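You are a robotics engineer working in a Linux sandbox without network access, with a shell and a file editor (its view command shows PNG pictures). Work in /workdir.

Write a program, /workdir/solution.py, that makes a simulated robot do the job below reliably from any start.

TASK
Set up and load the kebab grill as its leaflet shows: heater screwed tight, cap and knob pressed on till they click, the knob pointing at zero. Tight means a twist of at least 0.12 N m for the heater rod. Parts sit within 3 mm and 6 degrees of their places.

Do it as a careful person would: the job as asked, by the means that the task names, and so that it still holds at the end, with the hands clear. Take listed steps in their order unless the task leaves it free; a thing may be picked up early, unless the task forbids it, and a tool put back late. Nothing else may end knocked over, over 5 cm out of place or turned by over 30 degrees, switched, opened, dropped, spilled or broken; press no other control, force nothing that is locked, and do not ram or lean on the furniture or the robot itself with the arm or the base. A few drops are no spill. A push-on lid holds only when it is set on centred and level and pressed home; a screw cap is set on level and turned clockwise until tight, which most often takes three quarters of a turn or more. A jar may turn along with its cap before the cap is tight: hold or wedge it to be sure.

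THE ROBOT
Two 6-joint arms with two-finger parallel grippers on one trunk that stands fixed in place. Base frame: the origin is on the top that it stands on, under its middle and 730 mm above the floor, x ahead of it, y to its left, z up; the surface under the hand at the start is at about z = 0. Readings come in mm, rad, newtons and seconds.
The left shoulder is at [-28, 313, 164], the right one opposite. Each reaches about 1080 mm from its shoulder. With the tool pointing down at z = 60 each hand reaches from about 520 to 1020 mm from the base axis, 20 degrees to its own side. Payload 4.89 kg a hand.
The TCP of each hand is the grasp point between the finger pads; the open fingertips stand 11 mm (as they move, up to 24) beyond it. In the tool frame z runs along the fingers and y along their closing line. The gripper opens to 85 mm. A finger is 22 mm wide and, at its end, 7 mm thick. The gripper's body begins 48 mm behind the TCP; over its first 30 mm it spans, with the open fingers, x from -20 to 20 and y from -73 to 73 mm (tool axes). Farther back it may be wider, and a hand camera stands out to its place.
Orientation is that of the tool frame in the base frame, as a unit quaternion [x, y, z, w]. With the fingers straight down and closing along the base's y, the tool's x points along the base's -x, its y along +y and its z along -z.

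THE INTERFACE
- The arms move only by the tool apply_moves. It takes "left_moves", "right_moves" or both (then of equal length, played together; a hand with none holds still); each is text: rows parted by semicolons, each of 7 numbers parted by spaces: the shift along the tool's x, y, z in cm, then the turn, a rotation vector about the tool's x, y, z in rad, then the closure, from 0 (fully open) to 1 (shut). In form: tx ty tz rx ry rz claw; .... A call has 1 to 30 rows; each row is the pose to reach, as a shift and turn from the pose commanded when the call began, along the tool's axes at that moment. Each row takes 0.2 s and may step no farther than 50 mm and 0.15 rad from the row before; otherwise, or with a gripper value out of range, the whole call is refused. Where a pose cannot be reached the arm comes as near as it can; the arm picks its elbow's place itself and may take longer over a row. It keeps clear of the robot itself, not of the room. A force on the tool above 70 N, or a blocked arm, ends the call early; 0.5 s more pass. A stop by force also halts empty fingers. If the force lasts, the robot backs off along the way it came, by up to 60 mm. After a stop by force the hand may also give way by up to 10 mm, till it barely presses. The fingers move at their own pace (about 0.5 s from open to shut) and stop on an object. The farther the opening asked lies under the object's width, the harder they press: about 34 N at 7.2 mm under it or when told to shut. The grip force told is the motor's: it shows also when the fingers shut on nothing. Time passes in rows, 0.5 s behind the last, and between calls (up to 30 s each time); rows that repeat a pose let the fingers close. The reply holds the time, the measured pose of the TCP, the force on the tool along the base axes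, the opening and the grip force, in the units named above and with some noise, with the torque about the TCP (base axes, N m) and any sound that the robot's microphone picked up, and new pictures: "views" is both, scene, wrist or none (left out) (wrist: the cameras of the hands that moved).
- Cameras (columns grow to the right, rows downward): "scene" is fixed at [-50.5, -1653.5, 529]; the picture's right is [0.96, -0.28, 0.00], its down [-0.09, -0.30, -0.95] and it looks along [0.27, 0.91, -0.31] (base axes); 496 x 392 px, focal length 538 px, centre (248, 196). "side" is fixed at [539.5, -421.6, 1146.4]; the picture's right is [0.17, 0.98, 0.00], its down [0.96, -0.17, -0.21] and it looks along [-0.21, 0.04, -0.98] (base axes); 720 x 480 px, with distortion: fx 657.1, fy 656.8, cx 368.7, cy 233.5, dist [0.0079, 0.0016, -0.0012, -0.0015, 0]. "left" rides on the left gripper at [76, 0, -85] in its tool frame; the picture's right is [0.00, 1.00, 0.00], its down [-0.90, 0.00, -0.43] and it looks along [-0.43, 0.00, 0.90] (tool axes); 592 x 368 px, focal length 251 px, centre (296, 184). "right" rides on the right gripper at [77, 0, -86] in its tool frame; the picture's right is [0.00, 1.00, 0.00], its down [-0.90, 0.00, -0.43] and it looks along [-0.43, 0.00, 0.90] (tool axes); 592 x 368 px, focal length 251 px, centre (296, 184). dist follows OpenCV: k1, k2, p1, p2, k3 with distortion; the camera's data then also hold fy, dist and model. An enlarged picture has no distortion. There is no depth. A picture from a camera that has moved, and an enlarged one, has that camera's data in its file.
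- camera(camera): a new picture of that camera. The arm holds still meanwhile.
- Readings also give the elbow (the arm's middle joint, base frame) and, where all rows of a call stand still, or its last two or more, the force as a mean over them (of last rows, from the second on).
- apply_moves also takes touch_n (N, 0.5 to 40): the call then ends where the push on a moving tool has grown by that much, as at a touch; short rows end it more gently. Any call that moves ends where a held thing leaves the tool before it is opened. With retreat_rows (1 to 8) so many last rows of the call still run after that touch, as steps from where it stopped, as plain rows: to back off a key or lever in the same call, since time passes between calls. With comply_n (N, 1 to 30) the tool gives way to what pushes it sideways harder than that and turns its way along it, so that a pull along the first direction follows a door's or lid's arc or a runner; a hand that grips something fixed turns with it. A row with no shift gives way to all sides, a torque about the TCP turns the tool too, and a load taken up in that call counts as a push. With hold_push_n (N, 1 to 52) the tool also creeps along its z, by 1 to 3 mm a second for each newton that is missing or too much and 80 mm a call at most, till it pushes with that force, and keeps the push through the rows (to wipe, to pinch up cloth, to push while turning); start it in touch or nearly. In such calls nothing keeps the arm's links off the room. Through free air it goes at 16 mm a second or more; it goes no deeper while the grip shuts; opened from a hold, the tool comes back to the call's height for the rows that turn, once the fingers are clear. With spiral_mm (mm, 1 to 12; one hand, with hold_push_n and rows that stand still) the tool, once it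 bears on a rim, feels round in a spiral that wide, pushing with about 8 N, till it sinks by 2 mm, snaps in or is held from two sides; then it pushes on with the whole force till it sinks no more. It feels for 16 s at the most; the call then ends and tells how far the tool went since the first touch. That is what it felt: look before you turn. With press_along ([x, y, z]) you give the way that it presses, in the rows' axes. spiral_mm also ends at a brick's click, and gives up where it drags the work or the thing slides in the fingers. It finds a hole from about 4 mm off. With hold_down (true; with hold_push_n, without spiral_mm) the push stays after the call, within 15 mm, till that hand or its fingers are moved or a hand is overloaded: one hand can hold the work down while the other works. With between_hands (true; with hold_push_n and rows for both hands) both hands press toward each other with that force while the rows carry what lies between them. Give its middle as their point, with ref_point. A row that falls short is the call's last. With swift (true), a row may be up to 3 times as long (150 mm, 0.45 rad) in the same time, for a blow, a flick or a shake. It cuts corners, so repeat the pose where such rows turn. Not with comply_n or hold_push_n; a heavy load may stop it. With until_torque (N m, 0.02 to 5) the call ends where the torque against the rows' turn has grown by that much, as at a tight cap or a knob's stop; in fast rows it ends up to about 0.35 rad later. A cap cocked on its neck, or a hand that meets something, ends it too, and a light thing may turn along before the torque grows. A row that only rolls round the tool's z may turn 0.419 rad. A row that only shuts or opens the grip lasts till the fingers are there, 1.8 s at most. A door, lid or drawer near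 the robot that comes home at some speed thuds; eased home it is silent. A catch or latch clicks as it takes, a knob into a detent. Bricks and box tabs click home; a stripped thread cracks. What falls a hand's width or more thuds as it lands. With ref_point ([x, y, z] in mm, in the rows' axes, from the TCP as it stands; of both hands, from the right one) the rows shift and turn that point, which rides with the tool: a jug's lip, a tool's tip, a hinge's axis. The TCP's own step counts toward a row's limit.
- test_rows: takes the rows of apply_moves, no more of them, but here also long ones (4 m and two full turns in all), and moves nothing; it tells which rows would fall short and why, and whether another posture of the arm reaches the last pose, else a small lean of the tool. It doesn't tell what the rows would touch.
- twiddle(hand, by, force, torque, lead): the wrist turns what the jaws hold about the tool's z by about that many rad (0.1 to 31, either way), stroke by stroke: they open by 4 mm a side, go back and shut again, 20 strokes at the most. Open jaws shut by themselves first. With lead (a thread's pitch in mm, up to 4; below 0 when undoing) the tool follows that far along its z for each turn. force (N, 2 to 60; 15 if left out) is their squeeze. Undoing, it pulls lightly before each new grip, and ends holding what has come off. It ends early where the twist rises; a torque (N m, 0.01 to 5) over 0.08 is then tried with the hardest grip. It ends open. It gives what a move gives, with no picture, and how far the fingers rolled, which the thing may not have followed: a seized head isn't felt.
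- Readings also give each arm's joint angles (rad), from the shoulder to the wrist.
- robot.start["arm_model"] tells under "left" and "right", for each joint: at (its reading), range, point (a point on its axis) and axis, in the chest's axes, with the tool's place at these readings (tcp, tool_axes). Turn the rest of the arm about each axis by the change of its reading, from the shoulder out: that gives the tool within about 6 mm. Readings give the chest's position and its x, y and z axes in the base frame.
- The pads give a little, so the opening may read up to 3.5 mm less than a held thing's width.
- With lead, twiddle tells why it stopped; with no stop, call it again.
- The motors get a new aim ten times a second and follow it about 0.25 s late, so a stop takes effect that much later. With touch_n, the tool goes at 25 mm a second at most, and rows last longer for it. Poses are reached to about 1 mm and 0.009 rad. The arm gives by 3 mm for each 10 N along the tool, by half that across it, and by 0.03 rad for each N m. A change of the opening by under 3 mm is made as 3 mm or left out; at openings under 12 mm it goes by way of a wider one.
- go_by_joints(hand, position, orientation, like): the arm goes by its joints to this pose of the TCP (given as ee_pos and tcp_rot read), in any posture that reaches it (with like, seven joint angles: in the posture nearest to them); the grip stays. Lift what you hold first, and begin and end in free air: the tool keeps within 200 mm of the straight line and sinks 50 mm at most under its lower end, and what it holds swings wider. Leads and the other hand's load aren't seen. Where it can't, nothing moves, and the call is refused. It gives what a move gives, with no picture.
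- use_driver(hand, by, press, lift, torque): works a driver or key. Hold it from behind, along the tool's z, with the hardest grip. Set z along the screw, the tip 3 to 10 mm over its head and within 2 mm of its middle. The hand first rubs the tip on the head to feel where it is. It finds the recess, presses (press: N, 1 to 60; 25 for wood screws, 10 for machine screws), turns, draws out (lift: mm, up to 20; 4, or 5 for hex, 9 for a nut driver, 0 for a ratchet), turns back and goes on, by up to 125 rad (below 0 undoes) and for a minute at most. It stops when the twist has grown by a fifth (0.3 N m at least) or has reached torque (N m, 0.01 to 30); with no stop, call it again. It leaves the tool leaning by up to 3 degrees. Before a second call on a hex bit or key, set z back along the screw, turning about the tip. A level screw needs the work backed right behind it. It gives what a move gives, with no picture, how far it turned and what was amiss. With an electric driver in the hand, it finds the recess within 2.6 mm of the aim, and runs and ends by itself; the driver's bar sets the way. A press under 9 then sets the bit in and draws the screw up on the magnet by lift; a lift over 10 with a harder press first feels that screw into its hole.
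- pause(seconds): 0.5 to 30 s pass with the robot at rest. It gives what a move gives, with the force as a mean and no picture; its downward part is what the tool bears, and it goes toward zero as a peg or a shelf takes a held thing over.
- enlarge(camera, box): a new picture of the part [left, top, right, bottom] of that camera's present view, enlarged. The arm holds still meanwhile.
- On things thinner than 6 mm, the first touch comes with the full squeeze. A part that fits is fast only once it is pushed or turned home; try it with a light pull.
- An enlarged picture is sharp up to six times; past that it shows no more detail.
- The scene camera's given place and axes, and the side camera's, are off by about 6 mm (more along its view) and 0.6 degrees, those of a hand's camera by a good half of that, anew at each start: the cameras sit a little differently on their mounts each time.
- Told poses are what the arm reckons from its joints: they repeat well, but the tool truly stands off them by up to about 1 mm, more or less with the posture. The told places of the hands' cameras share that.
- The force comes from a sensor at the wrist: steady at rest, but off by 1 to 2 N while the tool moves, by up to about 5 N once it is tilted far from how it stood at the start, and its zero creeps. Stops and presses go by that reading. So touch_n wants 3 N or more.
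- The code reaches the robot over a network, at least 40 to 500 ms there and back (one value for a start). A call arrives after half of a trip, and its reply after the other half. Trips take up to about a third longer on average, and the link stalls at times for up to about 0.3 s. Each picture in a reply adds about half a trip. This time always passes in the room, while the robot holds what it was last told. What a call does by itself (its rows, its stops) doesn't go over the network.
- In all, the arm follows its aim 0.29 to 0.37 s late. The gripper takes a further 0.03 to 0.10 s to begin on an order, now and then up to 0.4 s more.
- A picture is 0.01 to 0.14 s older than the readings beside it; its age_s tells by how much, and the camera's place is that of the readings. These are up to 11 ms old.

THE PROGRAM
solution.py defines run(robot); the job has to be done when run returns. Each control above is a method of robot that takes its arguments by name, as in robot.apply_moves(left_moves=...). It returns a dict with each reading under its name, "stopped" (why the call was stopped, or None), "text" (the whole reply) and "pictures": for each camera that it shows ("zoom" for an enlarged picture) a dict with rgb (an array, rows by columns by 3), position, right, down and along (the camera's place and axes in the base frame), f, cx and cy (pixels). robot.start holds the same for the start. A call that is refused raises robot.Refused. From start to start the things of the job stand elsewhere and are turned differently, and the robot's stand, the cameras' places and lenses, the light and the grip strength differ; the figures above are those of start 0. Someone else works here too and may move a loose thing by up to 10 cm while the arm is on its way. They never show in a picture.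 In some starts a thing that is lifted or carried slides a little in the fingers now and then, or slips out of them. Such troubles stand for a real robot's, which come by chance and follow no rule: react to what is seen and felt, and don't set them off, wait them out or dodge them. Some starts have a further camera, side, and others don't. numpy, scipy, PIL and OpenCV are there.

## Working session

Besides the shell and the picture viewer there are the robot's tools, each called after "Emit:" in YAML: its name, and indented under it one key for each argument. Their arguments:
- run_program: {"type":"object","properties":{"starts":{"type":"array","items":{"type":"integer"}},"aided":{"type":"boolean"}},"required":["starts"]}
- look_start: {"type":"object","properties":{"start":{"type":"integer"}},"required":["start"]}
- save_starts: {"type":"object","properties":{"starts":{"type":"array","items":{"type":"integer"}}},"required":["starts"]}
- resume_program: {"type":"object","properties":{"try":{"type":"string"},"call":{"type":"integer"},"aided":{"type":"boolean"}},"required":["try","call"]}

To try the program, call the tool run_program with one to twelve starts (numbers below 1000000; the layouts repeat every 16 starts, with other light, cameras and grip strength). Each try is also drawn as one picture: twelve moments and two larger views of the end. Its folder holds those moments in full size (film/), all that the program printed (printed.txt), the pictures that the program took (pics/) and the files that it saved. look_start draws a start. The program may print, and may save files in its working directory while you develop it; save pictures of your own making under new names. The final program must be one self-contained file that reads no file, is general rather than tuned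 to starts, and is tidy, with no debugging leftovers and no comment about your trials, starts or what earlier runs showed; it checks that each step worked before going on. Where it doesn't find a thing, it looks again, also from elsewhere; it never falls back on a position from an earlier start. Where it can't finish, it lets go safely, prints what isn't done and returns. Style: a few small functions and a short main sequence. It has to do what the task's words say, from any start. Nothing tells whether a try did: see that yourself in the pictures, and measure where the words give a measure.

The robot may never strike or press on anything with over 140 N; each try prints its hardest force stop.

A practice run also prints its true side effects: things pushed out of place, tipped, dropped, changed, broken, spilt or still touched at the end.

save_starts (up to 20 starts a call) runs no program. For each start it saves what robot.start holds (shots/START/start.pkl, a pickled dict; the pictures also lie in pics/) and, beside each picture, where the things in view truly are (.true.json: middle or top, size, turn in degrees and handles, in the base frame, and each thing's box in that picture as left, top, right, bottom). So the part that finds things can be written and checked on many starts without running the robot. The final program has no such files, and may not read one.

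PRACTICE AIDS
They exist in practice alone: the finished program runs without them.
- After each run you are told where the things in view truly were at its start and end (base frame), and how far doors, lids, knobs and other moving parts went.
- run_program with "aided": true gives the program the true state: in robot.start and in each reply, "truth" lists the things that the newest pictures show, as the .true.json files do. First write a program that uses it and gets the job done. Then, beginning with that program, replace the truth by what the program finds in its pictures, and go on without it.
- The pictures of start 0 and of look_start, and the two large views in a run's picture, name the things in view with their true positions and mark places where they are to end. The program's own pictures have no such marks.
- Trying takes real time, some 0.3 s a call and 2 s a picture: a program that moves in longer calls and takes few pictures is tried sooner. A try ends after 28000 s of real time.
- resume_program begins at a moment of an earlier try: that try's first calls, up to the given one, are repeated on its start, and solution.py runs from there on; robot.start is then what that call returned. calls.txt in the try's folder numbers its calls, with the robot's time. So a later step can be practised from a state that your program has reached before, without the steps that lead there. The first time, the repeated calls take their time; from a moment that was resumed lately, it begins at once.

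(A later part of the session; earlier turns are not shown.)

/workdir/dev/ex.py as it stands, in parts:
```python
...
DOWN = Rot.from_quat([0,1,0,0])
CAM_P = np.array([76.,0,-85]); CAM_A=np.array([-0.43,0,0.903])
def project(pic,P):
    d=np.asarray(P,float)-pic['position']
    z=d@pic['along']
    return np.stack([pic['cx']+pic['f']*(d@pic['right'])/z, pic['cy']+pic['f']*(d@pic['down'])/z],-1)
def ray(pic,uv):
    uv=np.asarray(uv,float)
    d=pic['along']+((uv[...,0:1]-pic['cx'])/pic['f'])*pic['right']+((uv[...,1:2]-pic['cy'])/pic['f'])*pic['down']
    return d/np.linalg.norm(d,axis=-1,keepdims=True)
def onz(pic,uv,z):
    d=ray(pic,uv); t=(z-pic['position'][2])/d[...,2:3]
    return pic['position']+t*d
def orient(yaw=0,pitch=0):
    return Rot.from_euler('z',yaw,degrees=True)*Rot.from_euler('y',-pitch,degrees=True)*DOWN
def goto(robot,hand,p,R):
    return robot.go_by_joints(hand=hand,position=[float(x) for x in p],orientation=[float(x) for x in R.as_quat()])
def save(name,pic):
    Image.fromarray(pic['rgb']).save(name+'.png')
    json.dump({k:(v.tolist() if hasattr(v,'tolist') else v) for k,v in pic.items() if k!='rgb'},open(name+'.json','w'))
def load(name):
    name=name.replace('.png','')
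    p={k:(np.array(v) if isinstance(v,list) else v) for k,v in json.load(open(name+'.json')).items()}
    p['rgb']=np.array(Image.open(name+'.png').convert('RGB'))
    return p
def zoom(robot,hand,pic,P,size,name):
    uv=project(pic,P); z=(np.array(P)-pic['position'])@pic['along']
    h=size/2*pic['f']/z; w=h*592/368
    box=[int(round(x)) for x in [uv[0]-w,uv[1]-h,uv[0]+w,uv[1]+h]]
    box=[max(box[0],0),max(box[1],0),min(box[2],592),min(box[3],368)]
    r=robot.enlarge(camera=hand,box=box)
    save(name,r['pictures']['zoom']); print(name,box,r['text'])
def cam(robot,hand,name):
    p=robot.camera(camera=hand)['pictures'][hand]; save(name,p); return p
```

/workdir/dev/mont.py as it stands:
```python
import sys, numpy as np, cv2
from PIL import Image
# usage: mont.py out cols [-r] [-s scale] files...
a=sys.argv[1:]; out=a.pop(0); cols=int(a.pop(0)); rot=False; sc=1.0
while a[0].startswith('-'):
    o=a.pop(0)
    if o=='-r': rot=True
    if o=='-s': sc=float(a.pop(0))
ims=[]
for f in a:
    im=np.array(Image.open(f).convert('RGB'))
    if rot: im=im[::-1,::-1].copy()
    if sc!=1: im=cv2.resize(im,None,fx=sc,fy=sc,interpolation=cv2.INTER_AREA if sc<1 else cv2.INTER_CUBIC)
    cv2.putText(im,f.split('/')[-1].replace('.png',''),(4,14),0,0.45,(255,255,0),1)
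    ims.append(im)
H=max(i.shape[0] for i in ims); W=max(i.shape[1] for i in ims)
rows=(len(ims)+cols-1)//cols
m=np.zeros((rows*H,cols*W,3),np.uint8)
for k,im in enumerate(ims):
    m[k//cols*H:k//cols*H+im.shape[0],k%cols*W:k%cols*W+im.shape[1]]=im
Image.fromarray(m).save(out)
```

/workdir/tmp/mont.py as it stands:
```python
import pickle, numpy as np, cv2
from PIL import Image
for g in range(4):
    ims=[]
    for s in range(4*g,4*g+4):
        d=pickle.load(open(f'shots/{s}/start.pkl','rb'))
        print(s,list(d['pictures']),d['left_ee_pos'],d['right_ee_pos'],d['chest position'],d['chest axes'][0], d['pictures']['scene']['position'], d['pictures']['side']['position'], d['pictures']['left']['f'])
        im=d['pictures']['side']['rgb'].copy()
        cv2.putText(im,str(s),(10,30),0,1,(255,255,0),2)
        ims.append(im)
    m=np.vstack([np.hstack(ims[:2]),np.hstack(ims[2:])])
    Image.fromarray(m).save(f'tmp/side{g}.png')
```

View /workdir/tmp/m.png

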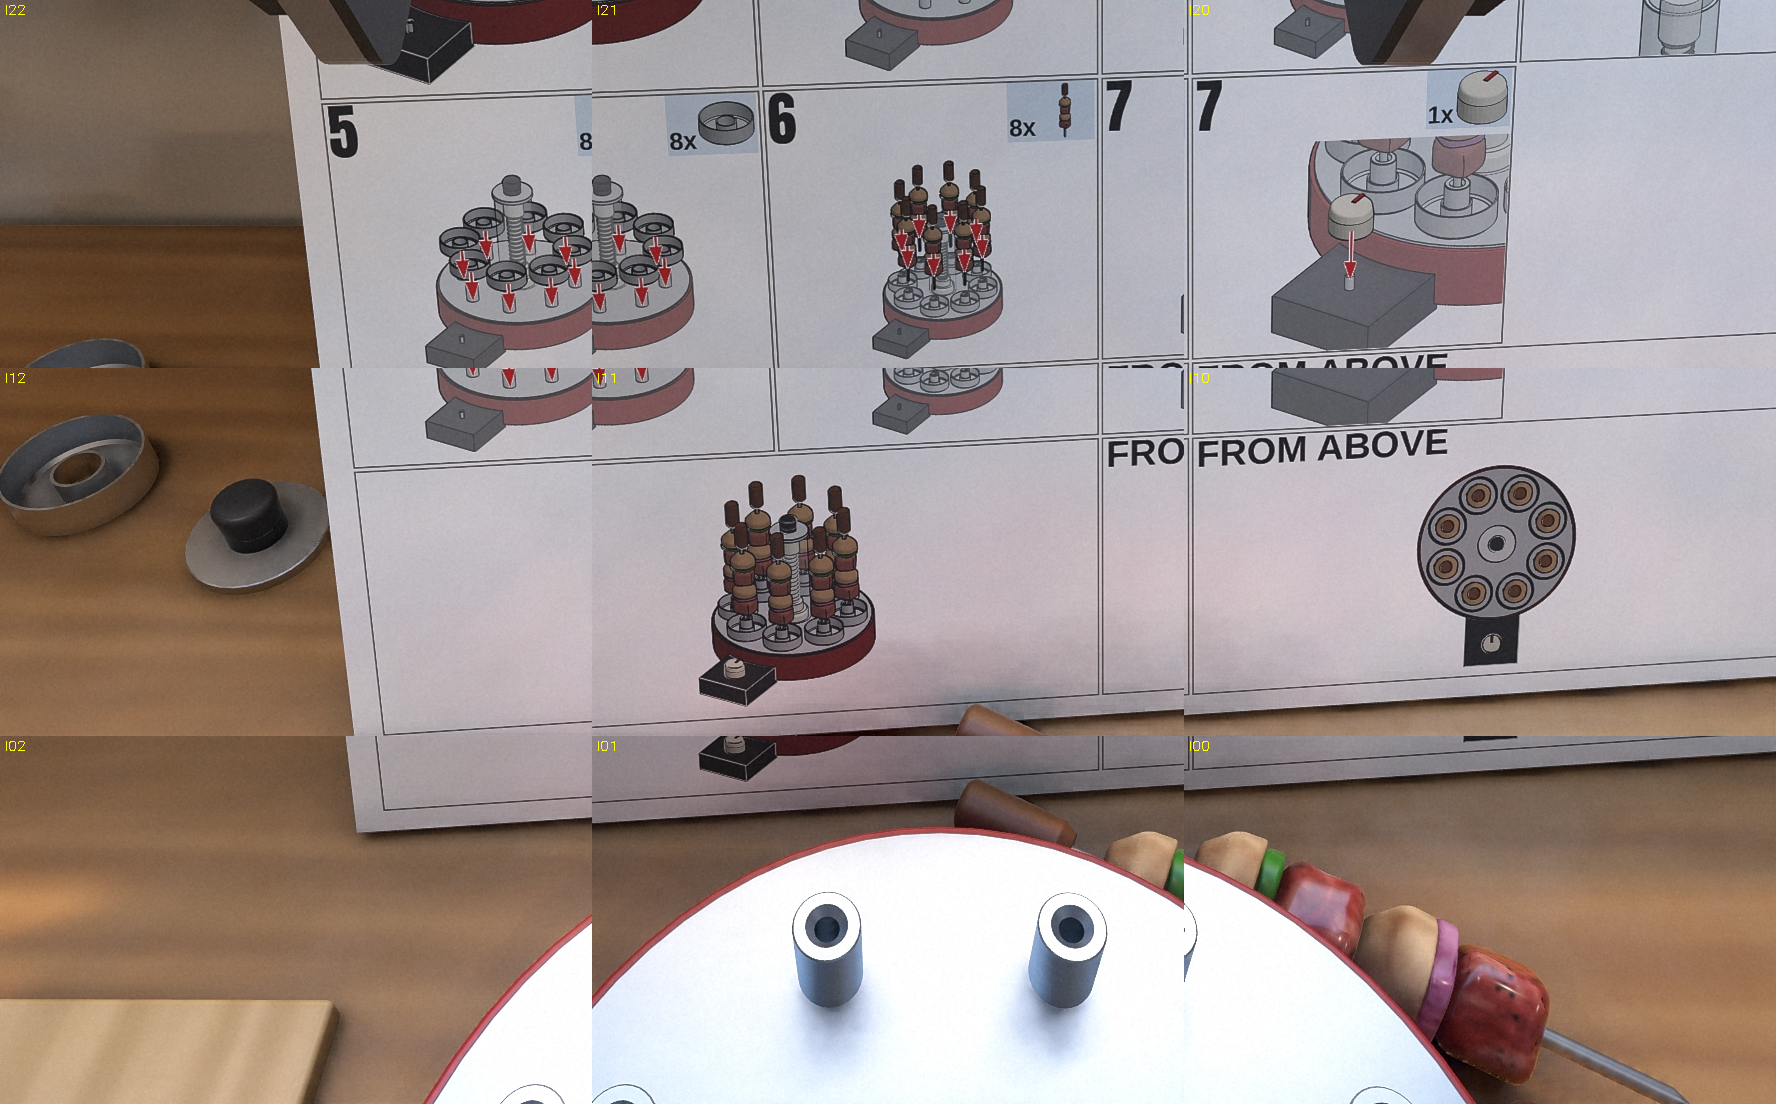

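View /workdir/tmp/m2.png

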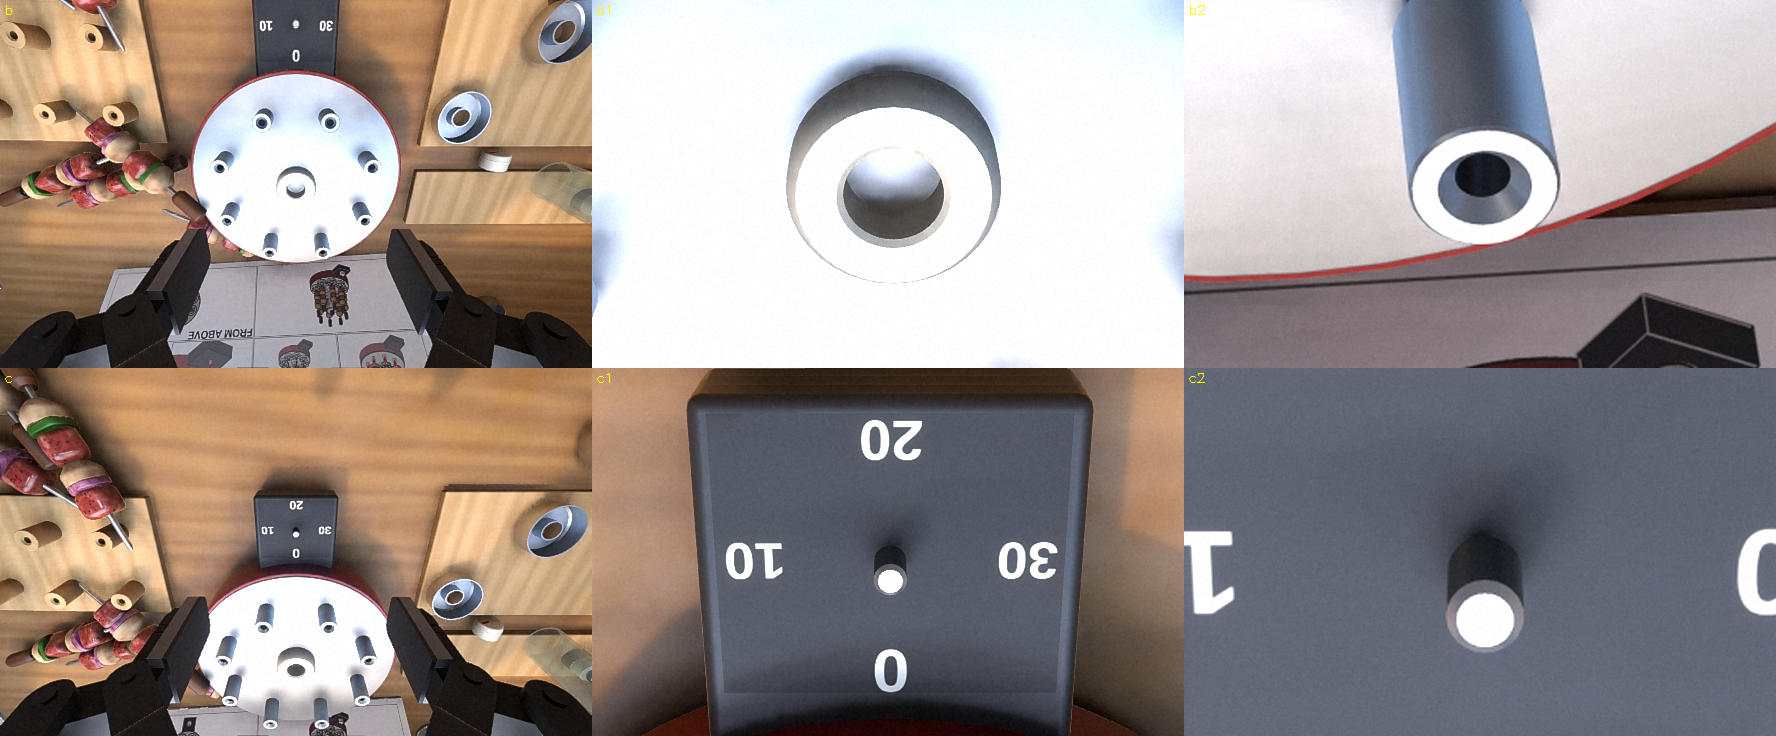

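```bash
cd /workdir; cat > tmp/t.py <<'E'
import sys; sys.path.insert(0,'/workdir/dev')
from ex import *
p=load('start0/pics/000_left')
for n,uv,z in [('cap',(237,82),14),('knob',(218,124),16),('heatertop',(337,86),130),('heaterfoot',(324,80),25),('tubetop',(250,194),120),('tubefoot',(262,160),0)]:
    print(n,onz(p,uv,z))
E
python3 tmp/t.py
```

```text
cap [ 414.77357382 -178.40813284   14.        ]
knob [ 478.76655212 -215.61497897   16.        ]
heatertop [411.96285147 -41.44362962 130.        ]
heaterfoot [411.22069672 -45.59748801  25.        ]
tubetop [ 553.86569325 -151.54726419  120.        ]
tubefoot [ 547.18194652 -149.1821697     0.        ]
```

```bash
cd /workdir; cat > solution.py <<'E'
import sys; sys.path.insert(0,'/workdir/dev')
from ex import *
def view(robot,hand,P,yaw,pitch,dist,name,zs):
    R=orient(yaw,pitch)
    c=np.array(P)-dist*R.apply(CAM_A)
    r=goto(robot,hand,c-R.apply(CAM_P),R)
    print(name,r[hand+'_ee_pos'],[ (t['name']) for t in r.get('truth',[])])
    r=robot.camera(camera=hand); p=r['pictures'][hand]; save(name,p)
    print([(t['name'],t.get('box')) for t in r.get('truth',[])])
    for k,(Q,s) in enumerate(zs): zoom(robot,hand,p,Q,s,f'{name}{k}')
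def run(robot):
    view(robot,'left',[411,-43,70],0,35,300,'h',[([411,-43,70],160),([411,-43,35],60),([411,-43,115],60)])
    view(robot,'left',[411,-43,100],0,-25,240,'ht',[([411,-43,130],50)])
    view(robot,'left',[440,-190,20],0,-25,260,'k',[([415,-178,20],60),([479,-215,16],45)])
    view(robot,'left',[440,-190,20],-40,30,330,'ks',[([415,-178,20],60),([479,-215,16],45),([320,-188,20],70),([548,-149,60],150)])
    view(robot,'left',[550,-150,100],0,-20,260,'t',[([550,-150,120],70)])
    view(robot,'left',[320,-188,20],0,-25,240,'u',[([320,-188,20],70)])
    view(robot,'right',[357,-692,16],0,-25,260,'s',[([357,-692,16],150)])
E
```

```text
(no output)
```

Emit:
run_program:
  starts: [0]
  aided: true

```text
start 0: the program ran to its end; ended at 18 s after 27 calls; force stops 0; side effects: none; picture: runs/005_start0/film.png
truly, at the start (base frame, mm): grill base middle [333.0, -430.0, 38.0], turned -92.0 degrees; drip cup middle [240.0, -243.0, 19.0], turned 90.0 degrees; lamb skewer middle [145.0, -753.0, 17.0], turned 135.0 degrees; drip cup middle [481.0, 47.0, 9.0], turned 11.0 degrees; lamb skewer middle [357.0, -692.0, 16.0], turned -149.0 degrees; drip cup middle [41.0, -205.0, 9.0], turned 142.0 degrees; lamb skewer middle [225.0, -494.0, 35.0], turned -116.0 degrees; drip cup middle [320.0, -188.0, 19.0], turned -97.0 degrees; lamb skewer middle [254.0, -531.0, 40.0], turned 6.0 degrees; drip cup middle [240.0, -100.0, 19.0], turned 90.0 degrees; lamb skewer middle [168.0, -674.0, 22.0], turned 126.0 degrees; drip cup middle [316.0, -101.0, 19.0], turned 90.0 degrees; lamb skewer middle [473.0, -596.0, 15.0], turned -34.0 degrees; drip cup middle [155.0, -206.0, 9.0], turned 5.0 degrees; lamb skewer middle [143.0, -564.0, 15.0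], turned 25.0 degrees; drip cup middle [218.0, -24.0, 19.0], turned -119.0 degrees
truly, at the end (base frame, mm): grill base middle [333.0, -430.0, 38.0], turned -92.0 degrees; drip cup middle [240.0, -243.0, 19.0], turned 90.0 degrees; lamb skewer middle [145.0, -753.0, 17.0], turned 135.0 degrees; drip cup middle [481.0, 47.0, 9.0], turned 11.0 degrees; lamb skewer middle [357.0, -692.0, 16.0], turned -149.0 degrees; drip cup middle [41.0, -205.0, 9.0], turned 142.0 degrees; lamb skewer middle [225.0, -494.0, 35.0], turned -116.0 degrees; drip cup middle [320.0, -188.0, 19.0], turned -97.0 degrees; lamb skewer middle [254.0, -531.0, 40.0], turned 6.0 degrees; drip cup middle [240.0, -100.0, 19.0], turned 90.0 degrees; lamb skewer middle [168.0, -674.0, 22.0], turned 126.0 degrees; drip cup middle [316.0, -101.0, 19.0], turned 90.0 degrees; lamb skewer middle [473.0, -596.0, 15.0], turned -34.0 degrees; drip cup middle [155.0, -206.0, 9.0], turned 5.0 degrees; lamb skewer middle [143.0, -564.0, 15.0], turned 25.0 degrees; drip cup middle [218.0, -24.0, 19.0], turned -119.0 degrees
skewer', None), ('drip cup', None), ('lamb skewer', None), ('drip cup', None), ('lamb skewer', None), ('drip cup', None), ('lamb skewer', None), ('drip cup', None), ('lamb skewer', None), ('drip cup', None), ('lamb skewer', None), ('drip cup', None)]
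ks0 [251, 146, 330, 195] 7.49 times; it has an f, cx and cy of its own
ks1 [275, 183, 325, 214] 11.84 times; it has an f, cx and cy of its own
ks2 [166, 96, 277, 165] 5.33 times; it has an f, cx and cy of its own
ks3 [282, 176, 453, 283] 3.44 times; it has an f, cx and cy of its own
t [567.6, -150.0, 252.3] ['grill base', 'drip cup', 'lamb skewer', 'drip cup', 'lamb skewer', 'drip cup', 'lamb skewer', 'drip cup', 'lamb skewer', 'drip cup', 'lamb skewer', 'drip cup', 'lamb skewer', 'drip cup', 'lamb skewer', 'drip cup']
[('grill base', None), ('drip cup', None), ('lamb skewer', None), ('drip cup', None), ('lamb skewer', None), ('drip cup', None), ('lamb skewer', None), ('drip cup', None), ('lamb skewer', None), ('drip cup', None), ('lamb skewer', None), ('drip cup', None), ('lamb skewer', None), ('drip cup', None), ('lamb skewer', None), ('drip cup', None)]
t0 [237, 150, 354, 223] 5.04 times; it has an f, cx and cy of its own
u [350.6, -187.9, 150.8] ['grill base', 'drip cup', 'lamb skewer', 'drip cup', 'lamb skewer', 'drip cup', 'lamb skewer', 'drip cup', 'lamb skewer', 'drip cup', 'lamb skewer', 'drip cup', 'lamb skewer', 'drip cup', 'lamb skewer', 'drip cup']
[('grill base', None), ('drip cup', None), ('lamb skewer', None), ('drip cup', None), ('lamb skewer', None), ('drip cup', None), ('lamb skewer', None), ('drip cup', None), ('lamb skewer', None), ('drip cup', None), ('lamb skewer', None), ('drip cup', None), ('lamb skewer', None), ('drip cup', None), ('lamb skewer', None), ('drip cup', None)]
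u0 [237, 148, 355, 221] 5.02 times; it has an f, cx and cy of its own
s [387.6, -691.9, 166.7] ['grill base', 'drip cup', 'lamb skewer', 'drip cup', 'lamb skewer', 'drip cup', 'lamb skewer', 'drip cup', 'lamb skewer', 'drip cup', 'lamb skewer', 'drip cup', 'lamb skewer', 'drip cup', 'lamb skewer', 'drip cup']
[('grill base', None), ('drip cup', None), ('lamb skewer', None), ('drip cup', None), ('lamb skewer', None), ('drip cup', None), ('lamb skewer', None), ('drip cup', None), ('lamb skewer', None), ('drip cup', None), ('lamb skewer', None), ('drip cup', None), ('lamb skewer', None), ('drip cup', None), ('lamb skewer', None), ('drip cup', None)]
s0 [180, 114, 412, 258] 2.55 times; it has an f, cx and cy of its own
```

```bash
cd /workdir/runs/005_start0; python3 ../../dev/mont.py /workdir/tmp/m.png 3 -r h0.png h1.png h2.png ht0.png k0.png k1.png ks0.png ks1.png ks2.png ks3.png t0.png s0.png
```

```text
(no output)
```

View /workdir/tmp/m.png

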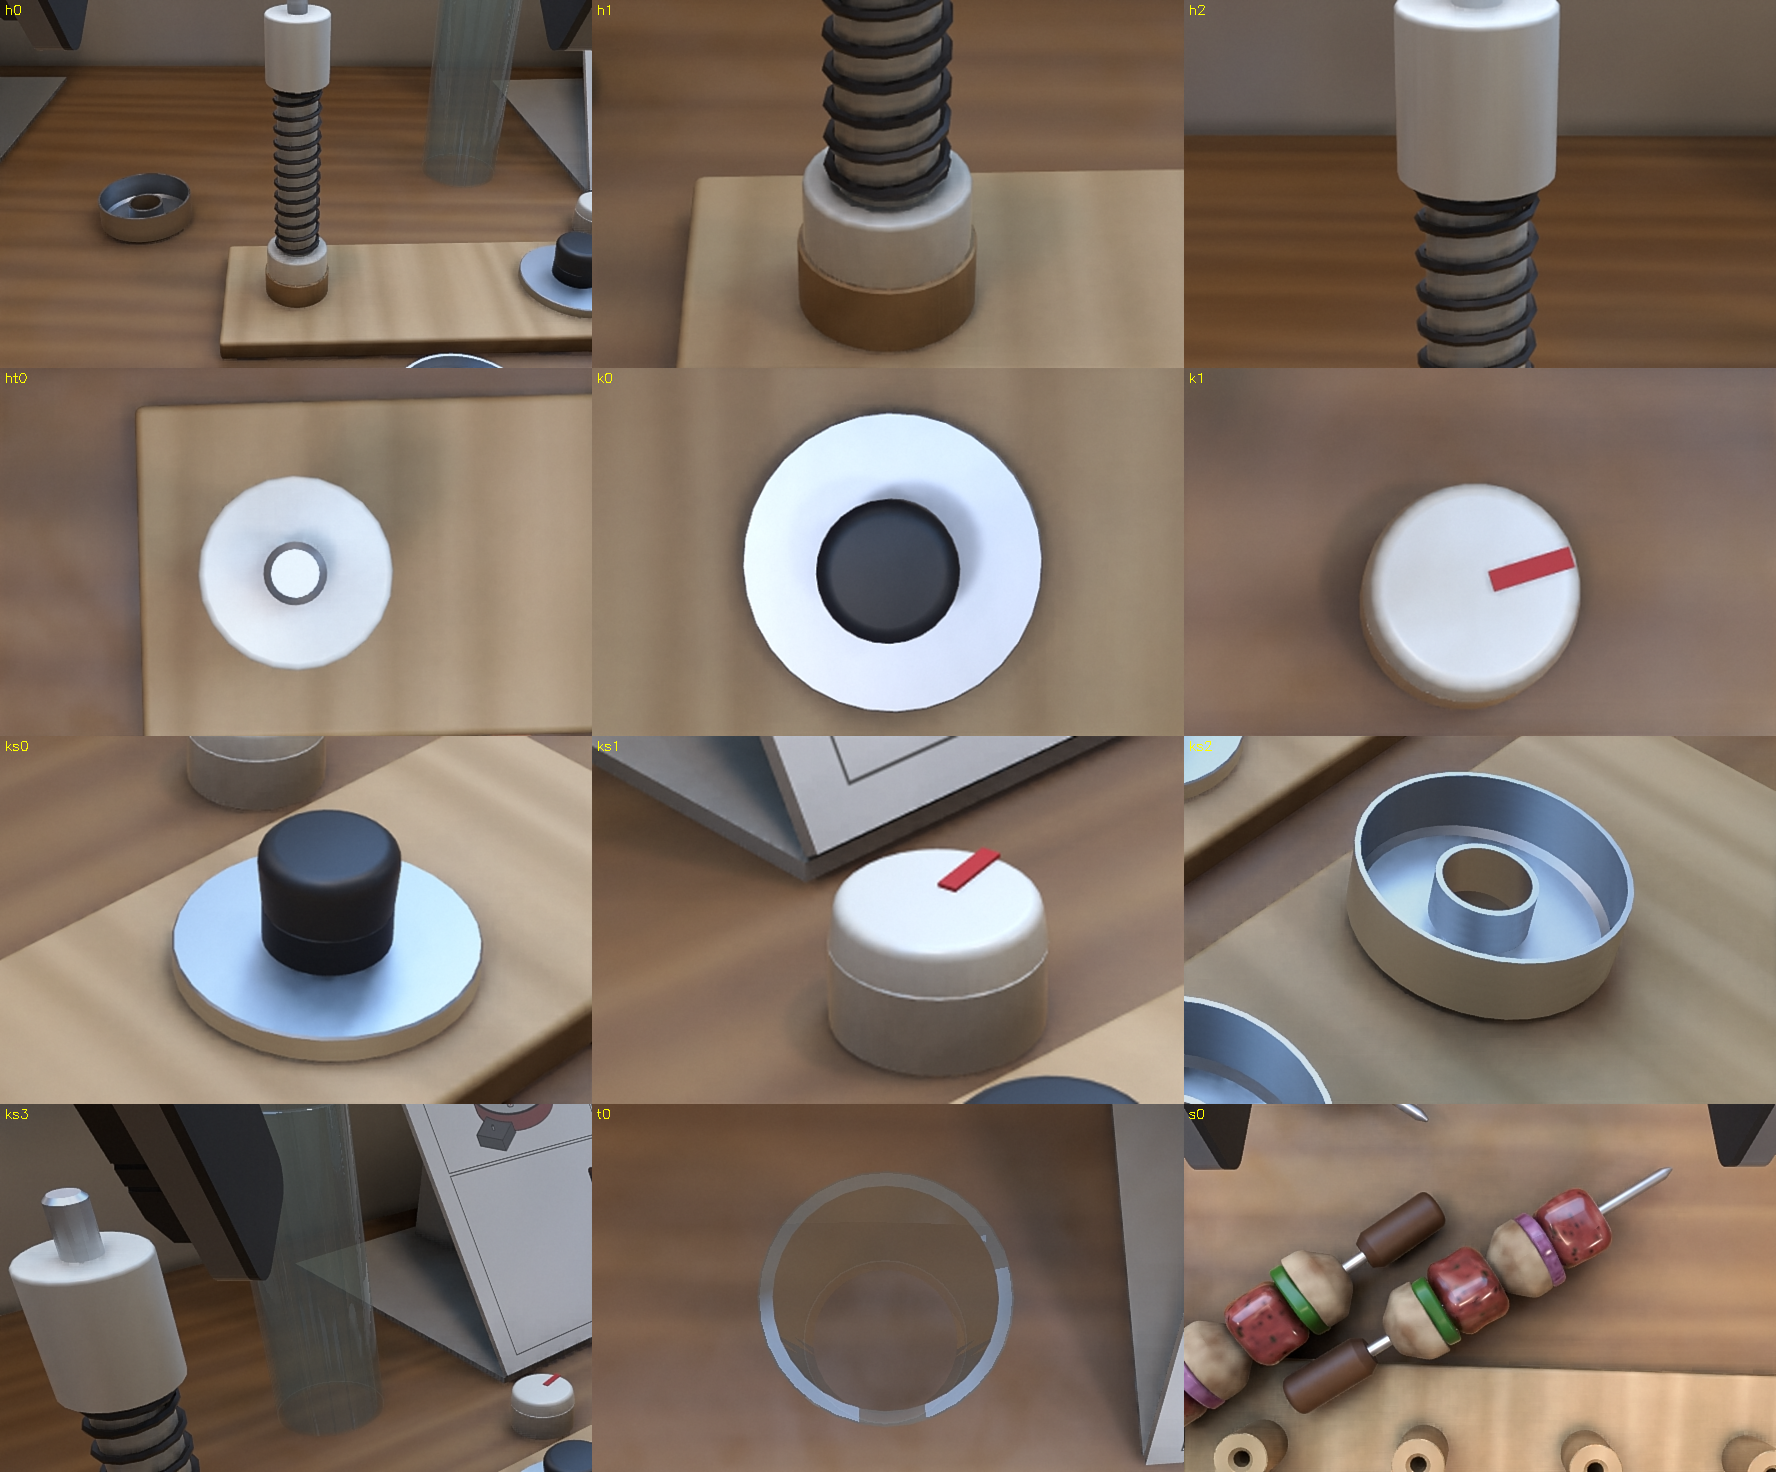

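```bash
cd /workdir; cat > tmp/t.py <<'E'
import sys; sys.path.insert(0,'/workdir/dev')
from ex import *
np.set_printoptions(precision=1,suppress=True)
D='runs/005_start0/'
def uv(k,x,y):  # montage coords (rotated) -> picture coords
    return np.array([591-(x-k%3*592),367-(y-k//3*368)],float)
def tri(obs):
    A=np.zeros((3,3));b=np.zeros(3)
    for p,u in obs:
        d=ray(p,u);M=np.eye(3)-np.outer(d,d);A+=M;b+=M@p['position']
    X=np.linalg.solve(A,b)
    return X,[np.linalg.norm(project(p,X)-u) for p,u in obs]
def width(p,X,px): return px*((X-p['position'])@p['along'])/p['f']
def onaxis(p,u,xy):
    d=ray(p,u); t=((np.array(xy)-p['position'][:2])@d[:2])/(d[:2]@d[:2]); return p['position']+t*d
L={n:load(D+n) for n in 'h0 h1 h2 ht0 k0 k1 ks0 ks1 ks2 ks3 t0 s0 u0'.split()}
X,e=tri([(L['ht0'],uv(3,295,573)),(L['ks3'],uv(9,65,1197))]); print('heater pin top',X,e,'pin d',width(L['ht0'],X,63),width(L['ht0'],X,48),'head d',width(L['ht0'],X-[0,0,10],192))
xy=X[:2]
for n,x,y,w in [('head top',1477,5,163),('head bottom',1477,165,158),('collar top',887,177,168),('foot top',887,240,178),('foot bottom',887,298,176),('coil',1477,280,120)]:
    k=1 if x<1184 else 2
    p=L['h1' if k==1 else 'h2']; Y=onaxis(p,uv(k,x,y),xy); print(n,Y,width(p,Y,w))
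X,e=tri([(L['k0'],uv(4,888,571)),(L['ks0'],uv(6,329,850))]); print('cap knob top',X,e,width(L['k0'],X,143))
X,e=tri([(L['k0'],uv(4,892,563)),(L['ks0'],uv(6,327,943))]); print('cap disc top',X,e,width(L['k0'],X,297))
X,e=tri([(L['k1'],uv(5,1476,589)),(L['ks1'],uv(7,938,903))]); print('knob top',X,e,width(L['k1'],X,210), width(L['ks1'],X,219))
X,e=tri([(L['t0'],uv(10,886,1298)),(load('start0/pics/000_left'),np.array([250,194.]))]); print('tube top',X,e,width(L['t0'],X,252),width(L['t0'],X,226),width(L['t0'],X*[1,1,0],162))
p=L['s0']
for n,x,y in [('handle end',1293,1396),('handle in',1370,1353),('potato',1388,1342),('green',1436,1313),('meat1',1470,1290),('purple',1543,1247),('meat2 end',1603,1212),('tip',1671,1168)]:
    print(n,onz(p,uv(11,x,y),15),np.linalg.norm(onz(p,uv(11,x,y),15)-onz(p,uv(11,1293,1396),15)))
print(width(p,np.array([357,-692,15]),1.0))
E
python3 tmp/t.py; cd runs/005_start0; python3 ../../dev/mont.py /workdir/tmp/m.png 2 -s 1.4 -r s0.png u0.png
```

```text
heater pin top [407.7 -45.5 154.8] [np.float64(21.975244892615315), np.float64(16.113579703934548)] pin d 7.587662458449558 5.781076158818712 head d 24.369521575413636
head top [407.7 -43.  145.2] 24.871489394359866
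head bottom [407.7 -43.1 119.4] 25.279128258080785
collar top [407.7 -43.2  38.5] 26.890919789051168
foot top [407.7 -43.2  26. ] 29.04663826738094
foot bottom [407.7 -43.2  14.1] 29.244794692110144
coil [407.7 -43.1  99.2] 19.893583895961775
cap knob top [ 412.2 -180.1   33.7] [np.float64(11.6235678432862), np.float64(11.038698172612094)] 22.107161460523496
cap disc top [ 411.7 -179.9   15.3] [np.float64(10.651837334607968), np.float64(10.513601642124504)] 49.35122464668456
knob top [ 472.7 -216.1   20.2] [np.float64(13.199422342950545), np.float64(12.689106103978972)] 25.36269882695722 26.8760101475631
tube top [ 546.8 -149.3  133. ] [np.float64(3.000022534379372), np.float64(0.40975393885971784)] 45.33311851108944 40.655891998040524 46.066855522228614
handle end [ 313.1 -615.2   15. ] 0.0
handle in [ 330.6 -646.6   15. ] 36.045504486063074
potato [ 335.1 -654.    15. ] 44.66602080843024
green [ 347.  -673.6   15. ] 67.60114945552607
meat1 [ 356.4 -687.6   15. ] 84.36896692398538
purple [ 374.  -717.5   15. ] 119.06434616133448
meat2 end [ 388.3 -742.1   15. ] 147.5309186225007
tip [ 406.3 -770.    15. ] 180.73161982956543
0.40938528448947786
```

View /workdir/tmp/m.png

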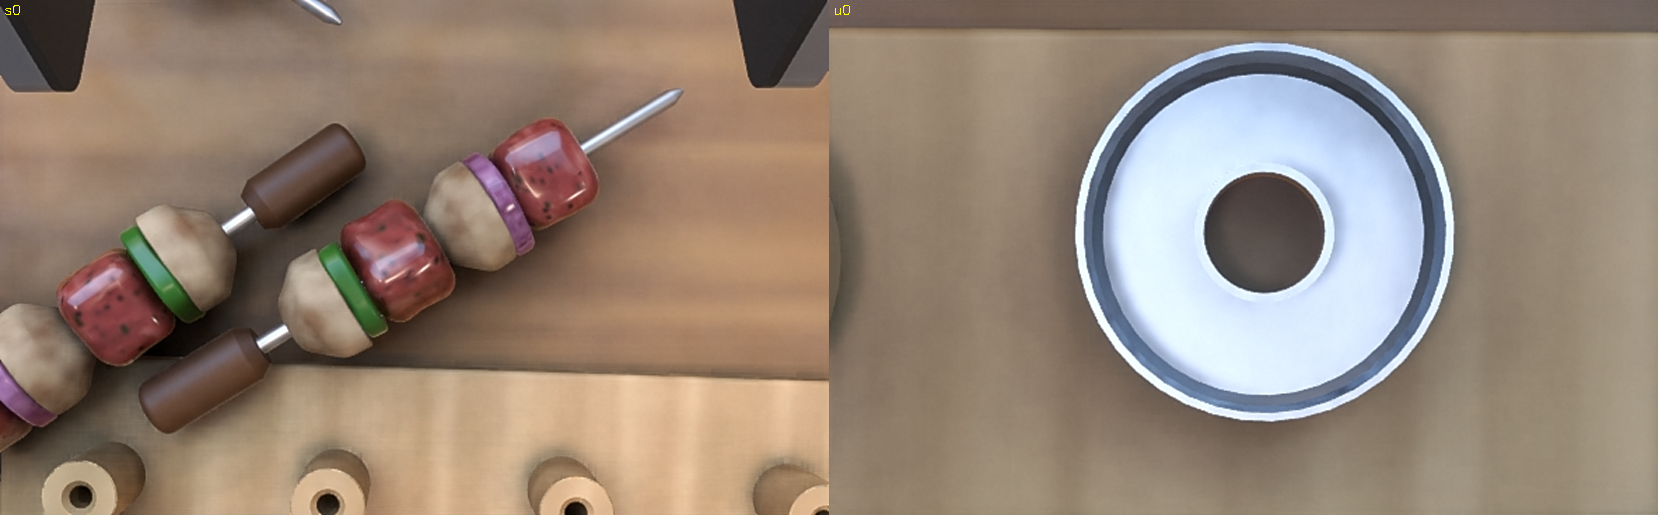

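```bash
cd /workdir; python3 -c "import torch" ; python3 -c "import numba"; python3 -c "import skimage"; python3 -c "import mujoco"; python3 -c "import matplotlib; print('mpl')"; which gcc g++; free -g; cat > tmp/t.py <<'E'
import sys; sys.path.insert(0,'/workdir/dev')
from ex import *
np.set_printoptions(precision=1,suppress=True)
D='runs/004_start12/'
def tri(obs):
    A=np.zeros((3,3));b=np.zeros(3)
    for p,u in obs:
        d=ray(p,np.array(u,float));M=np.eye(3)-np.outer(d,d);A+=M;b+=M@p['position']
    X=np.linalg.solve(A,b)
    return X,[round(float(np.linalg.norm(project(p,X)-u)),1) for p,u in obs]
def width(p,X,px): return px*((X-p['position'])@p['along'])/p['f']
L={n:load(D+n) for n in 'a b b1 b2 c c1 c2 l01'.split()}
pb=[(262,122),(330,121),(219,167),(373,165),(227,220),(365,218),(269,252),(323,252)]
pc=[(264,625),(328,624),(223,661),(369,660),(229,701),(363,700),(270,724),(322,723)]
P=[]
for a,b in zip(pb,pc):
    X,e=tri([(L['b'],a),(L['c'],(b[0],b[1]-368))]); P.append(X); print(X,e)
P=np.array(P); c=P.mean(0); print(c,np.linalg.norm((P-c)[:,:2],axis=1))
X,e=tri([(L['b1'],(893-592,196)),(L['c'],(296,669-368))]); print('socket',X,e,[width(L['b1'],X,w) for w in (213,199,114,101)])
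X,e=tri([(L['c2'],(1485-1184,620-368)),(L['b'],(296,24))]); print('shaft',X,e,[width(L['c2'],X,w) for w in (58,78)])
X,e=tri([(L['c1'],(891-592,670-368)),(L['b'],(296,56))]); print('zero',X,e,[width(L['c1'],X,w) for w in (372,)])
X=onz(L['b2'],(1484-1184,187),76); print('peg',X,[width(L['b2'],X,w) for w in (148,140,94,56)])
for z in (50,52,54): print(z,onz(L['b'],(191,170),z),onz(L['b'],(400,170),z),onz(L['b'],(296,263),z))
p=load('runs/005_start0/u0'); X=np.array([320,-188,27.]); print([width(p,X,w/1.4) for w in (378,362,138,121)])
E
python3 tmp/t.py
```

```text
               total        used        free      shared  buff/cache   available
Mem:               3           0           3           0           0           3
Swap:              0           0           0
[306.7 -23.   73.3] [0.0, 0.0]
[306.  34.  73.] [0.3, 0.3]
[345.3 -62.8  78.4] [0.1, 0.0]
[343.   73.3  79.6] [0.3, 0.3]
[400.2 -62.3  80.2] [0.6, 0.6]
[397.2  72.9  81.5] [0.4, 0.4]
[440.9 -22.8  79.2] [0.1, 0.2]
[442.6  34.3  77.3] [0.1, 0.1]
[372.7   5.4  77.8] [71.9 72.6 73.5 74.1 73.1 71.7 73.7 75.6]
socket [376.8   5.6  61.4] [0.5, 0.1] [np.float64(40.47532947942968), np.float64(37.814979185007076), np.float64(21.662852397441238), np.float64(19.19252712404882)]
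shaft [233.    5.5  43. ] [1.6, 0.2] [np.float64(4.5127196453035525), np.float64(6.06882986782202)]
zero [256.2   5.6  31.9] [0.3, 0.0] [np.float64(73.7002736584542)]
peg [445.6  34.5  76. ] [np.float64(15.79034346781397), np.float64(14.936811388472671), np.float64(10.029001932260224), np.float64(5.974724555389069)]
50 [ 359.9 -100.9   50. ] [360.  111.5  50. ] [483.2   5.8  50. ]
52 [ 359.1 -100.    52. ] [359.1 110.6  52. ] [481.3   5.8  52. ]
54 [358.2 -99.1  54. ] [358.3 109.7  54. ] [479.5   5.8  54. ]
[np.float64(50.076897002854416), np.float64(47.957239986860586), np.float64(18.282041762946854), np.float64(16.0299061834534)]Traceback (most recent call last):
  File "<string>", line 1, in <module>
    import torch
ModuleNotFoundError: No module named 'torch'
Traceback (most recent call last):
  File "<string>", line 1, in <module>
    import numba
ModuleNotFoundError: No module named 'numba'
Traceback (most recent call last):
  File "<string>", line 1, in <module>
    import skimage
ModuleNotFoundError: No module named 'skimage'
Traceback (most recent call last):
  File "<string>", line 1, in <module>
    import matplotlib; print('mpl')
    ^^^^^^^^^^^^^^^^^
ModuleNotFoundError: No module named 'matplotlib'
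which: no gcc in (/usr/local/sbin:/usr/local/bin:/usr/sbin:/usr/bin:/sbin:/bin)
which: no g++ in (/usr/local/sbin:/usr/local/bin:/usr/sbin:/usr/bin:/sbin:/bin)
```

```bash
cd /workdir; cat > dev/kin.py <<'E'
import numpy as np
from scipy.spatial.transform import Rotation as Rot
UP=np.array([0,0,1.]); MIR={'right':np.array([1,1,1.]),'left':np.array([1,-1,1.])}
BASE=np.array([60,-420,164.])
LIM=np.array([[-2.967,2.967],[-1.658,1.955],[0.035,2.862],[-1.152,4.765],[-2.967,2.967],[-3.054,3.054]])
def fk(hand,q):
    q=np.asarray(q,float); c,s=np.cos,np.sin
    q0,q1,q2,q3,q4,q5=[q[...,i,None] for i in range(6)]
    a=c(q0)*[1,0,0]+s(q0)*[0,1,0]; n=np.cross(UP,a)
    el=BASE+425*(s(q1)*a+c(q1)*UP); wr=el+392*(s(q1+q2)*a+c(q1+q2)*UP)
    ph=q1+q2-q3; u=c(ph)*a-s(ph)*UP; tz=n*c(q4)-(s(ph)*a+c(ph)*UP)*s(q4)
    tx=-u*c(q5)-np.cross(tz,u)*s(q5)
    m=MIR[hand]; p=(wr+134*n+100*u+242*tz)*m; tx=tx*m; tz=tz*m
    return p,np.stack([tx,np.cross(tz,tx),tz],-1)
def ik(hand,p,R,branch):
    m=MIR[hand]; tx=R[...,0]*m; tz=R[...,2]*m; P=p*m-242*tz-BASE
    with np.errstate(invalid='ignore',divide='ignore'):
        t=np.arcsin(134/np.hypot(P[...,0],P[...,1])); q0=np.arctan2(P[...,1],P[...,0])-(np.pi-t if branch&2 else t)
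        a=np.stack([np.cos(q0),np.sin(q0),0*q0],-1); n=np.cross(UP,a)
        q4=np.arccos((tz*n).sum(-1))*(-1 if branch&1 else 1)
        u=-np.cross(n,tz)/np.sin(q4)[...,None]; W=P-100*u
        x,z=(W*a).sum(-1),W[...,2]
        q2=np.arccos((x*x+z*z-425**2-392**2)/(2*425*392))
        q1=np.arctan2(x,z)-np.arctan2(392*np.sin(q2),425+392*np.cos(q2))
        q3=q1+q2-np.arctan2(-u[...,2],(u*a).sum(-1))
        q5=np.arctan2(-(tx*np.cross(tz,u)).sum(-1),-(tx*u).sum(-1))
    q=np.stack([q0,q1,q2,q3,q4,q5],-1); mid=LIM.mean(1)
    q=(q-mid+np.pi)%(2*np.pi)-np.pi+mid
    return np.where(((q>=LIM[:,0])&(q<=LIM[:,1])).all(-1,keepdims=True),q,np.nan)
E
cat > tmp/t.py <<'E'
import sys; sys.path.insert(0,'/workdir/dev')
from kin import *; import pickle
np.set_printoptions(precision=3,suppress=True)
for s in (0,5,10,12):
    d=pickle.load(open(f'shots/{s}/start.pkl','rb'))
    for h in ('left','right'):
        q=np.delete(d[h+'_joint angles'],2); p,R=fk(h,q); R2=Rot.from_quat(d[h+'_tcp_rot']).as_matrix()
        print(p-d[h+'_ee_pos'],np.abs(R-R2).max().round(4),ik(h,np.array(d[h+'_ee_pos']),R2,0)-q)
E
python3 tmp/t.py
cat > solution.py <<'E'
import sys; sys.path.insert(0,'/workdir/dev')
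from ex import *
from kin import *
import time
def look(robot,hand,c,target,up,name):
    a=np.array(target,float)-c; a/=np.linalg.norm(a); y=np.cross(up,a); y/=np.linalg.norm(y); x=np.cross(y,a)
    R=Rot.from_matrix(np.stack([x,y,a],1))*Rot.from_euler('y',np.arcsin(0.43))
    r=goto(robot,hand,np.array(c)-R.apply(CAM_P),R); robot.pause(seconds=0.5)
    return cam(robot,hand,name)
def run(robot):
    r=goto(robot,'right',[400,-250,450],DOWN)
    r=goto(robot,'left',[350,200,450],DOWN)
    out={}
    for yaw in (0,90):
        r=goto(robot,'right',[380,-220,420],orient(yaw))
        p=look(robot,'left',np.array([380,220,560.]),[380,-220,500],[0,0,1],f'g{yaw}')
        for cl in ((0,) if yaw==0 else (0,0.35,0.7,1)):
            r=robot.apply_moves(right_moves=f'0 0 0 0 0 0 {cl};0 0 0 0 0 0 {cl}')
            print(yaw,cl,r['right_opening'],r['right_ee_pos'],r['right_tcp_rot'],r['clock'])
            out[f'g{yaw}_{cl}']=(r['right_ee_pos'],r['right_tcp_rot'])
            zoom(robot,'left',p,[380,-220,490],240,f'g{yaw}_{cl}')
    pickle.dump(out,open('poses.pkl','wb'))
    look(robot,'left',np.array([450,250,500.]),[0,0,400],[0,0,1],'pole0')
    look(robot,'left',np.array([200,350,450.]),[0,0,300],[0,0,1],'pole1')
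    look(robot,'right',np.array([300,-300,450.]),[0,0,100],[0,0,1],'pole2')
E
```

```text
[0.096 0.11  0.279] 0.001 [ 0.    -0.     0.001  0.001 -0.     0.001]
[-0.867 -0.619  0.67 ] 0.0019 [ 0.002  0.001  0.    -0.001  0.     0.002]
[-0.494 -0.5    0.369] 0.0002 [-0.001 -0.     0.001  0.001 -0.    -0.001]
[-1.182 -0.129 -0.636] 0.0018 [ 0.002 -0.    -0.001  0.001 -0.001  0.002]
[0.08  0.005 0.653] 0.0017 [ 0.     0.001  0.    -0.001 -0.     0.   ]
[-0.142  0.196  0.152] 0.002 [ 0.     0.001  0.     0.001 -0.    -0.002]
[0.367 0.121 0.59 ] 0.002 [ 0.001  0.     0.001 -0.     0.001 -0.001]
[0.118 0.308 0.087] 0.0002 [-0.001 -0.     0.001  0.    -0.    -0.001]
```

Emit:
run_program:
  starts: [12]

```text
start 12: the program ran to its end; ended at 45 s after 29 calls; force stops 0; side effects: none; picture: runs/006_start12/film.png
truly, at the start (base frame, mm): grill base middle [342.0, 5.0, 38.0], turned -90.0 degrees; drip cup middle [268.0, 370.0, 19.0], turned -60.0 degrees; lamb skewer middle [100.0, -240.0, 15.0], turned 115.0 degrees; drip cup middle [313.0, 175.0, 19.0], turned 90.0 degrees; lamb skewer middle [382.0, -269.0, 15.0], turned 20.0 degrees; drip cup middle [237.0, 246.0, 19.0], turned 90.0 degrees; lamb skewer middle [352.0, -434.0, 15.0], turned -80.0 degrees; drip cup middle [74.0, 103.0, 9.0], turned -130.0 degrees; lamb skewer middle [162.0, -260.0, 15.0], turned 141.0 degrees; drip cup middle [156.0, 281.0, 9.0], turned 143.0 degrees; lamb skewer middle [392.0, -205.0, 15.0], turned -161.0 degrees; drip cup middle [620.0, 307.0, 9.0], turned -179.0 degrees; lamb skewer middle [171.0, -181.0, 20.0], turned -68.0 degrees; drip cup middle [47.0, 257.0, 9.0], turned -154.0 degrees; lamb skewer middle [467.0, -83.0, 15.0], turned -28.0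 degrees; drip cup middle [471.0, 472.0, 9.0], turned -10.0 degrees
truly, at the end (base frame, mm): grill base middle [342.0, 5.0, 38.0], turned -90.0 degrees; drip cup middle [268.0, 370.0, 19.0], turned -60.0 degrees; lamb skewer middle [100.0, -240.0, 15.0], turned 115.0 degrees; drip cup middle [313.0, 175.0, 19.0], turned 90.0 degrees; lamb skewer middle [382.0, -269.0, 15.0], turned 20.0 degrees; drip cup middle [237.0, 246.0, 19.0], turned 90.0 degrees; lamb skewer middle [352.0, -434.0, 15.0], turned -80.0 degrees; drip cup middle [74.0, 103.0, 9.0], turned -130.0 degrees; lamb skewer middle [162.0, -260.0, 15.0], turned 141.0 degrees; drip cup middle [156.0, 281.0, 9.0], turned 143.0 degrees; lamb skewer middle [392.0, -205.0, 15.0], turned -161.0 degrees; drip cup middle [620.0, 307.0, 9.0], turned -179.0 degrees; lamb skewer middle [171.0, -181.0, 20.0], turned -68.0 degrees; drip cup middle [47.0, 257.0, 9.0], turned -154.0 degrees; lamb skewer middle [467.0, -83.0, 15.0], turned -28.0 degrees; drip cup middle [471.0, 472.0, 9.0], turned -10.0 degrees
0 0 85.0 [379.8, -220.2, 419.7] [0.0, 1.0, 0.0, 0.0] 12.8
g0_0 [187, 111, 405, 246] 2.72 times; it has an f, cx and cy of its own
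90 0 85.0 [379.9, -220.0, 419.6] [0.707, -0.707, -0.001, 0.001] 22.1
g90_0 [187, 111, 405, 246] 2.72 times; it has an f, cx and cy of its own
90 0.35 55.3 [379.9, -220.0, 419.6] [0.707, -0.707, -0.001, 0.001] 24.7
g90_0.35 [187, 111, 405, 246] 2.72 times; it has an f, cx and cy of its own
90 0.7 25.2 [379.9, -220.0, 419.6] [0.707, -0.707, -0.001, 0.001] 27.6
g90_0.7 [187, 111, 405, 246] 2.72 times; it has an f, cx and cy of its own
90 1 0.0 [379.9, -220.0, 419.6] [0.707, -0.707, -0.001, 0.001] 30.1
g90_1 [187, 111, 405, 246] 2.72 times; it has an f, cx and cy of its own
```

```bash
cd /workdir; cat > tmp/t.py <<'E'
import sys; sys.path.insert(0,'/workdir/dev')
from ex import *; import cv2
D='runs/006_start12/'
P=pickle.load(open(D+'poses.pkl','rb'))
ims=[]
for n in ['g0_0','g90_0','g90_0.35','g90_0.7','g90_1']:
    p=load(D+n); pos,q=P[n]; R=Rot.from_quat(q).as_matrix()
    ax=R[:,0] if n=='g0_0' else R[:,1]
    a=np.arange(-110,110,0.5); z=np.arange(-190,40,0.5)
    G=np.array(pos)+a[None,:,None]*ax+z[:,None,None]*R[:,2]
    uv=project(p,G).astype(np.float32); im=cv2.remap(p['rgb'],uv[...,0],uv[...,1],cv2.INTER_CUBIC)
    im=(255*(im/255.)**0.6).astype(np.uint8)
    for k in range(-100,101,20):
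        cv2.line(im,(int((k+110)*2),0),(int((k+110)*2),459),(0,255,0) if k==0 else (90,160,90),1) if k%40==0 else None; cv2.putText(im,str(k),(int((k+110)*2)-10,455),0,0.35,(255,255,0))
    for k in range(-180,40,20):
        cv2.line(im,(0,int((k+190)*2)),(20 if k else 440,int((k+190)*2)),(0,255,0),1); cv2.putText(im,str(k),(22,int((k+190)*2)+4),0,0.35,(255,255,0))
    ims.append(im)
Image.fromarray(np.hstack([ims[i] for i in (0,1,2,4)])).save('tmp/m.png')
E
python3 tmp/t.py; cd runs/006_start12; python3 ../../dev/mont.py /workdir/tmp/m2.png 3 pole0.png pole1.png pole2.png
```

```text
(no output)
```

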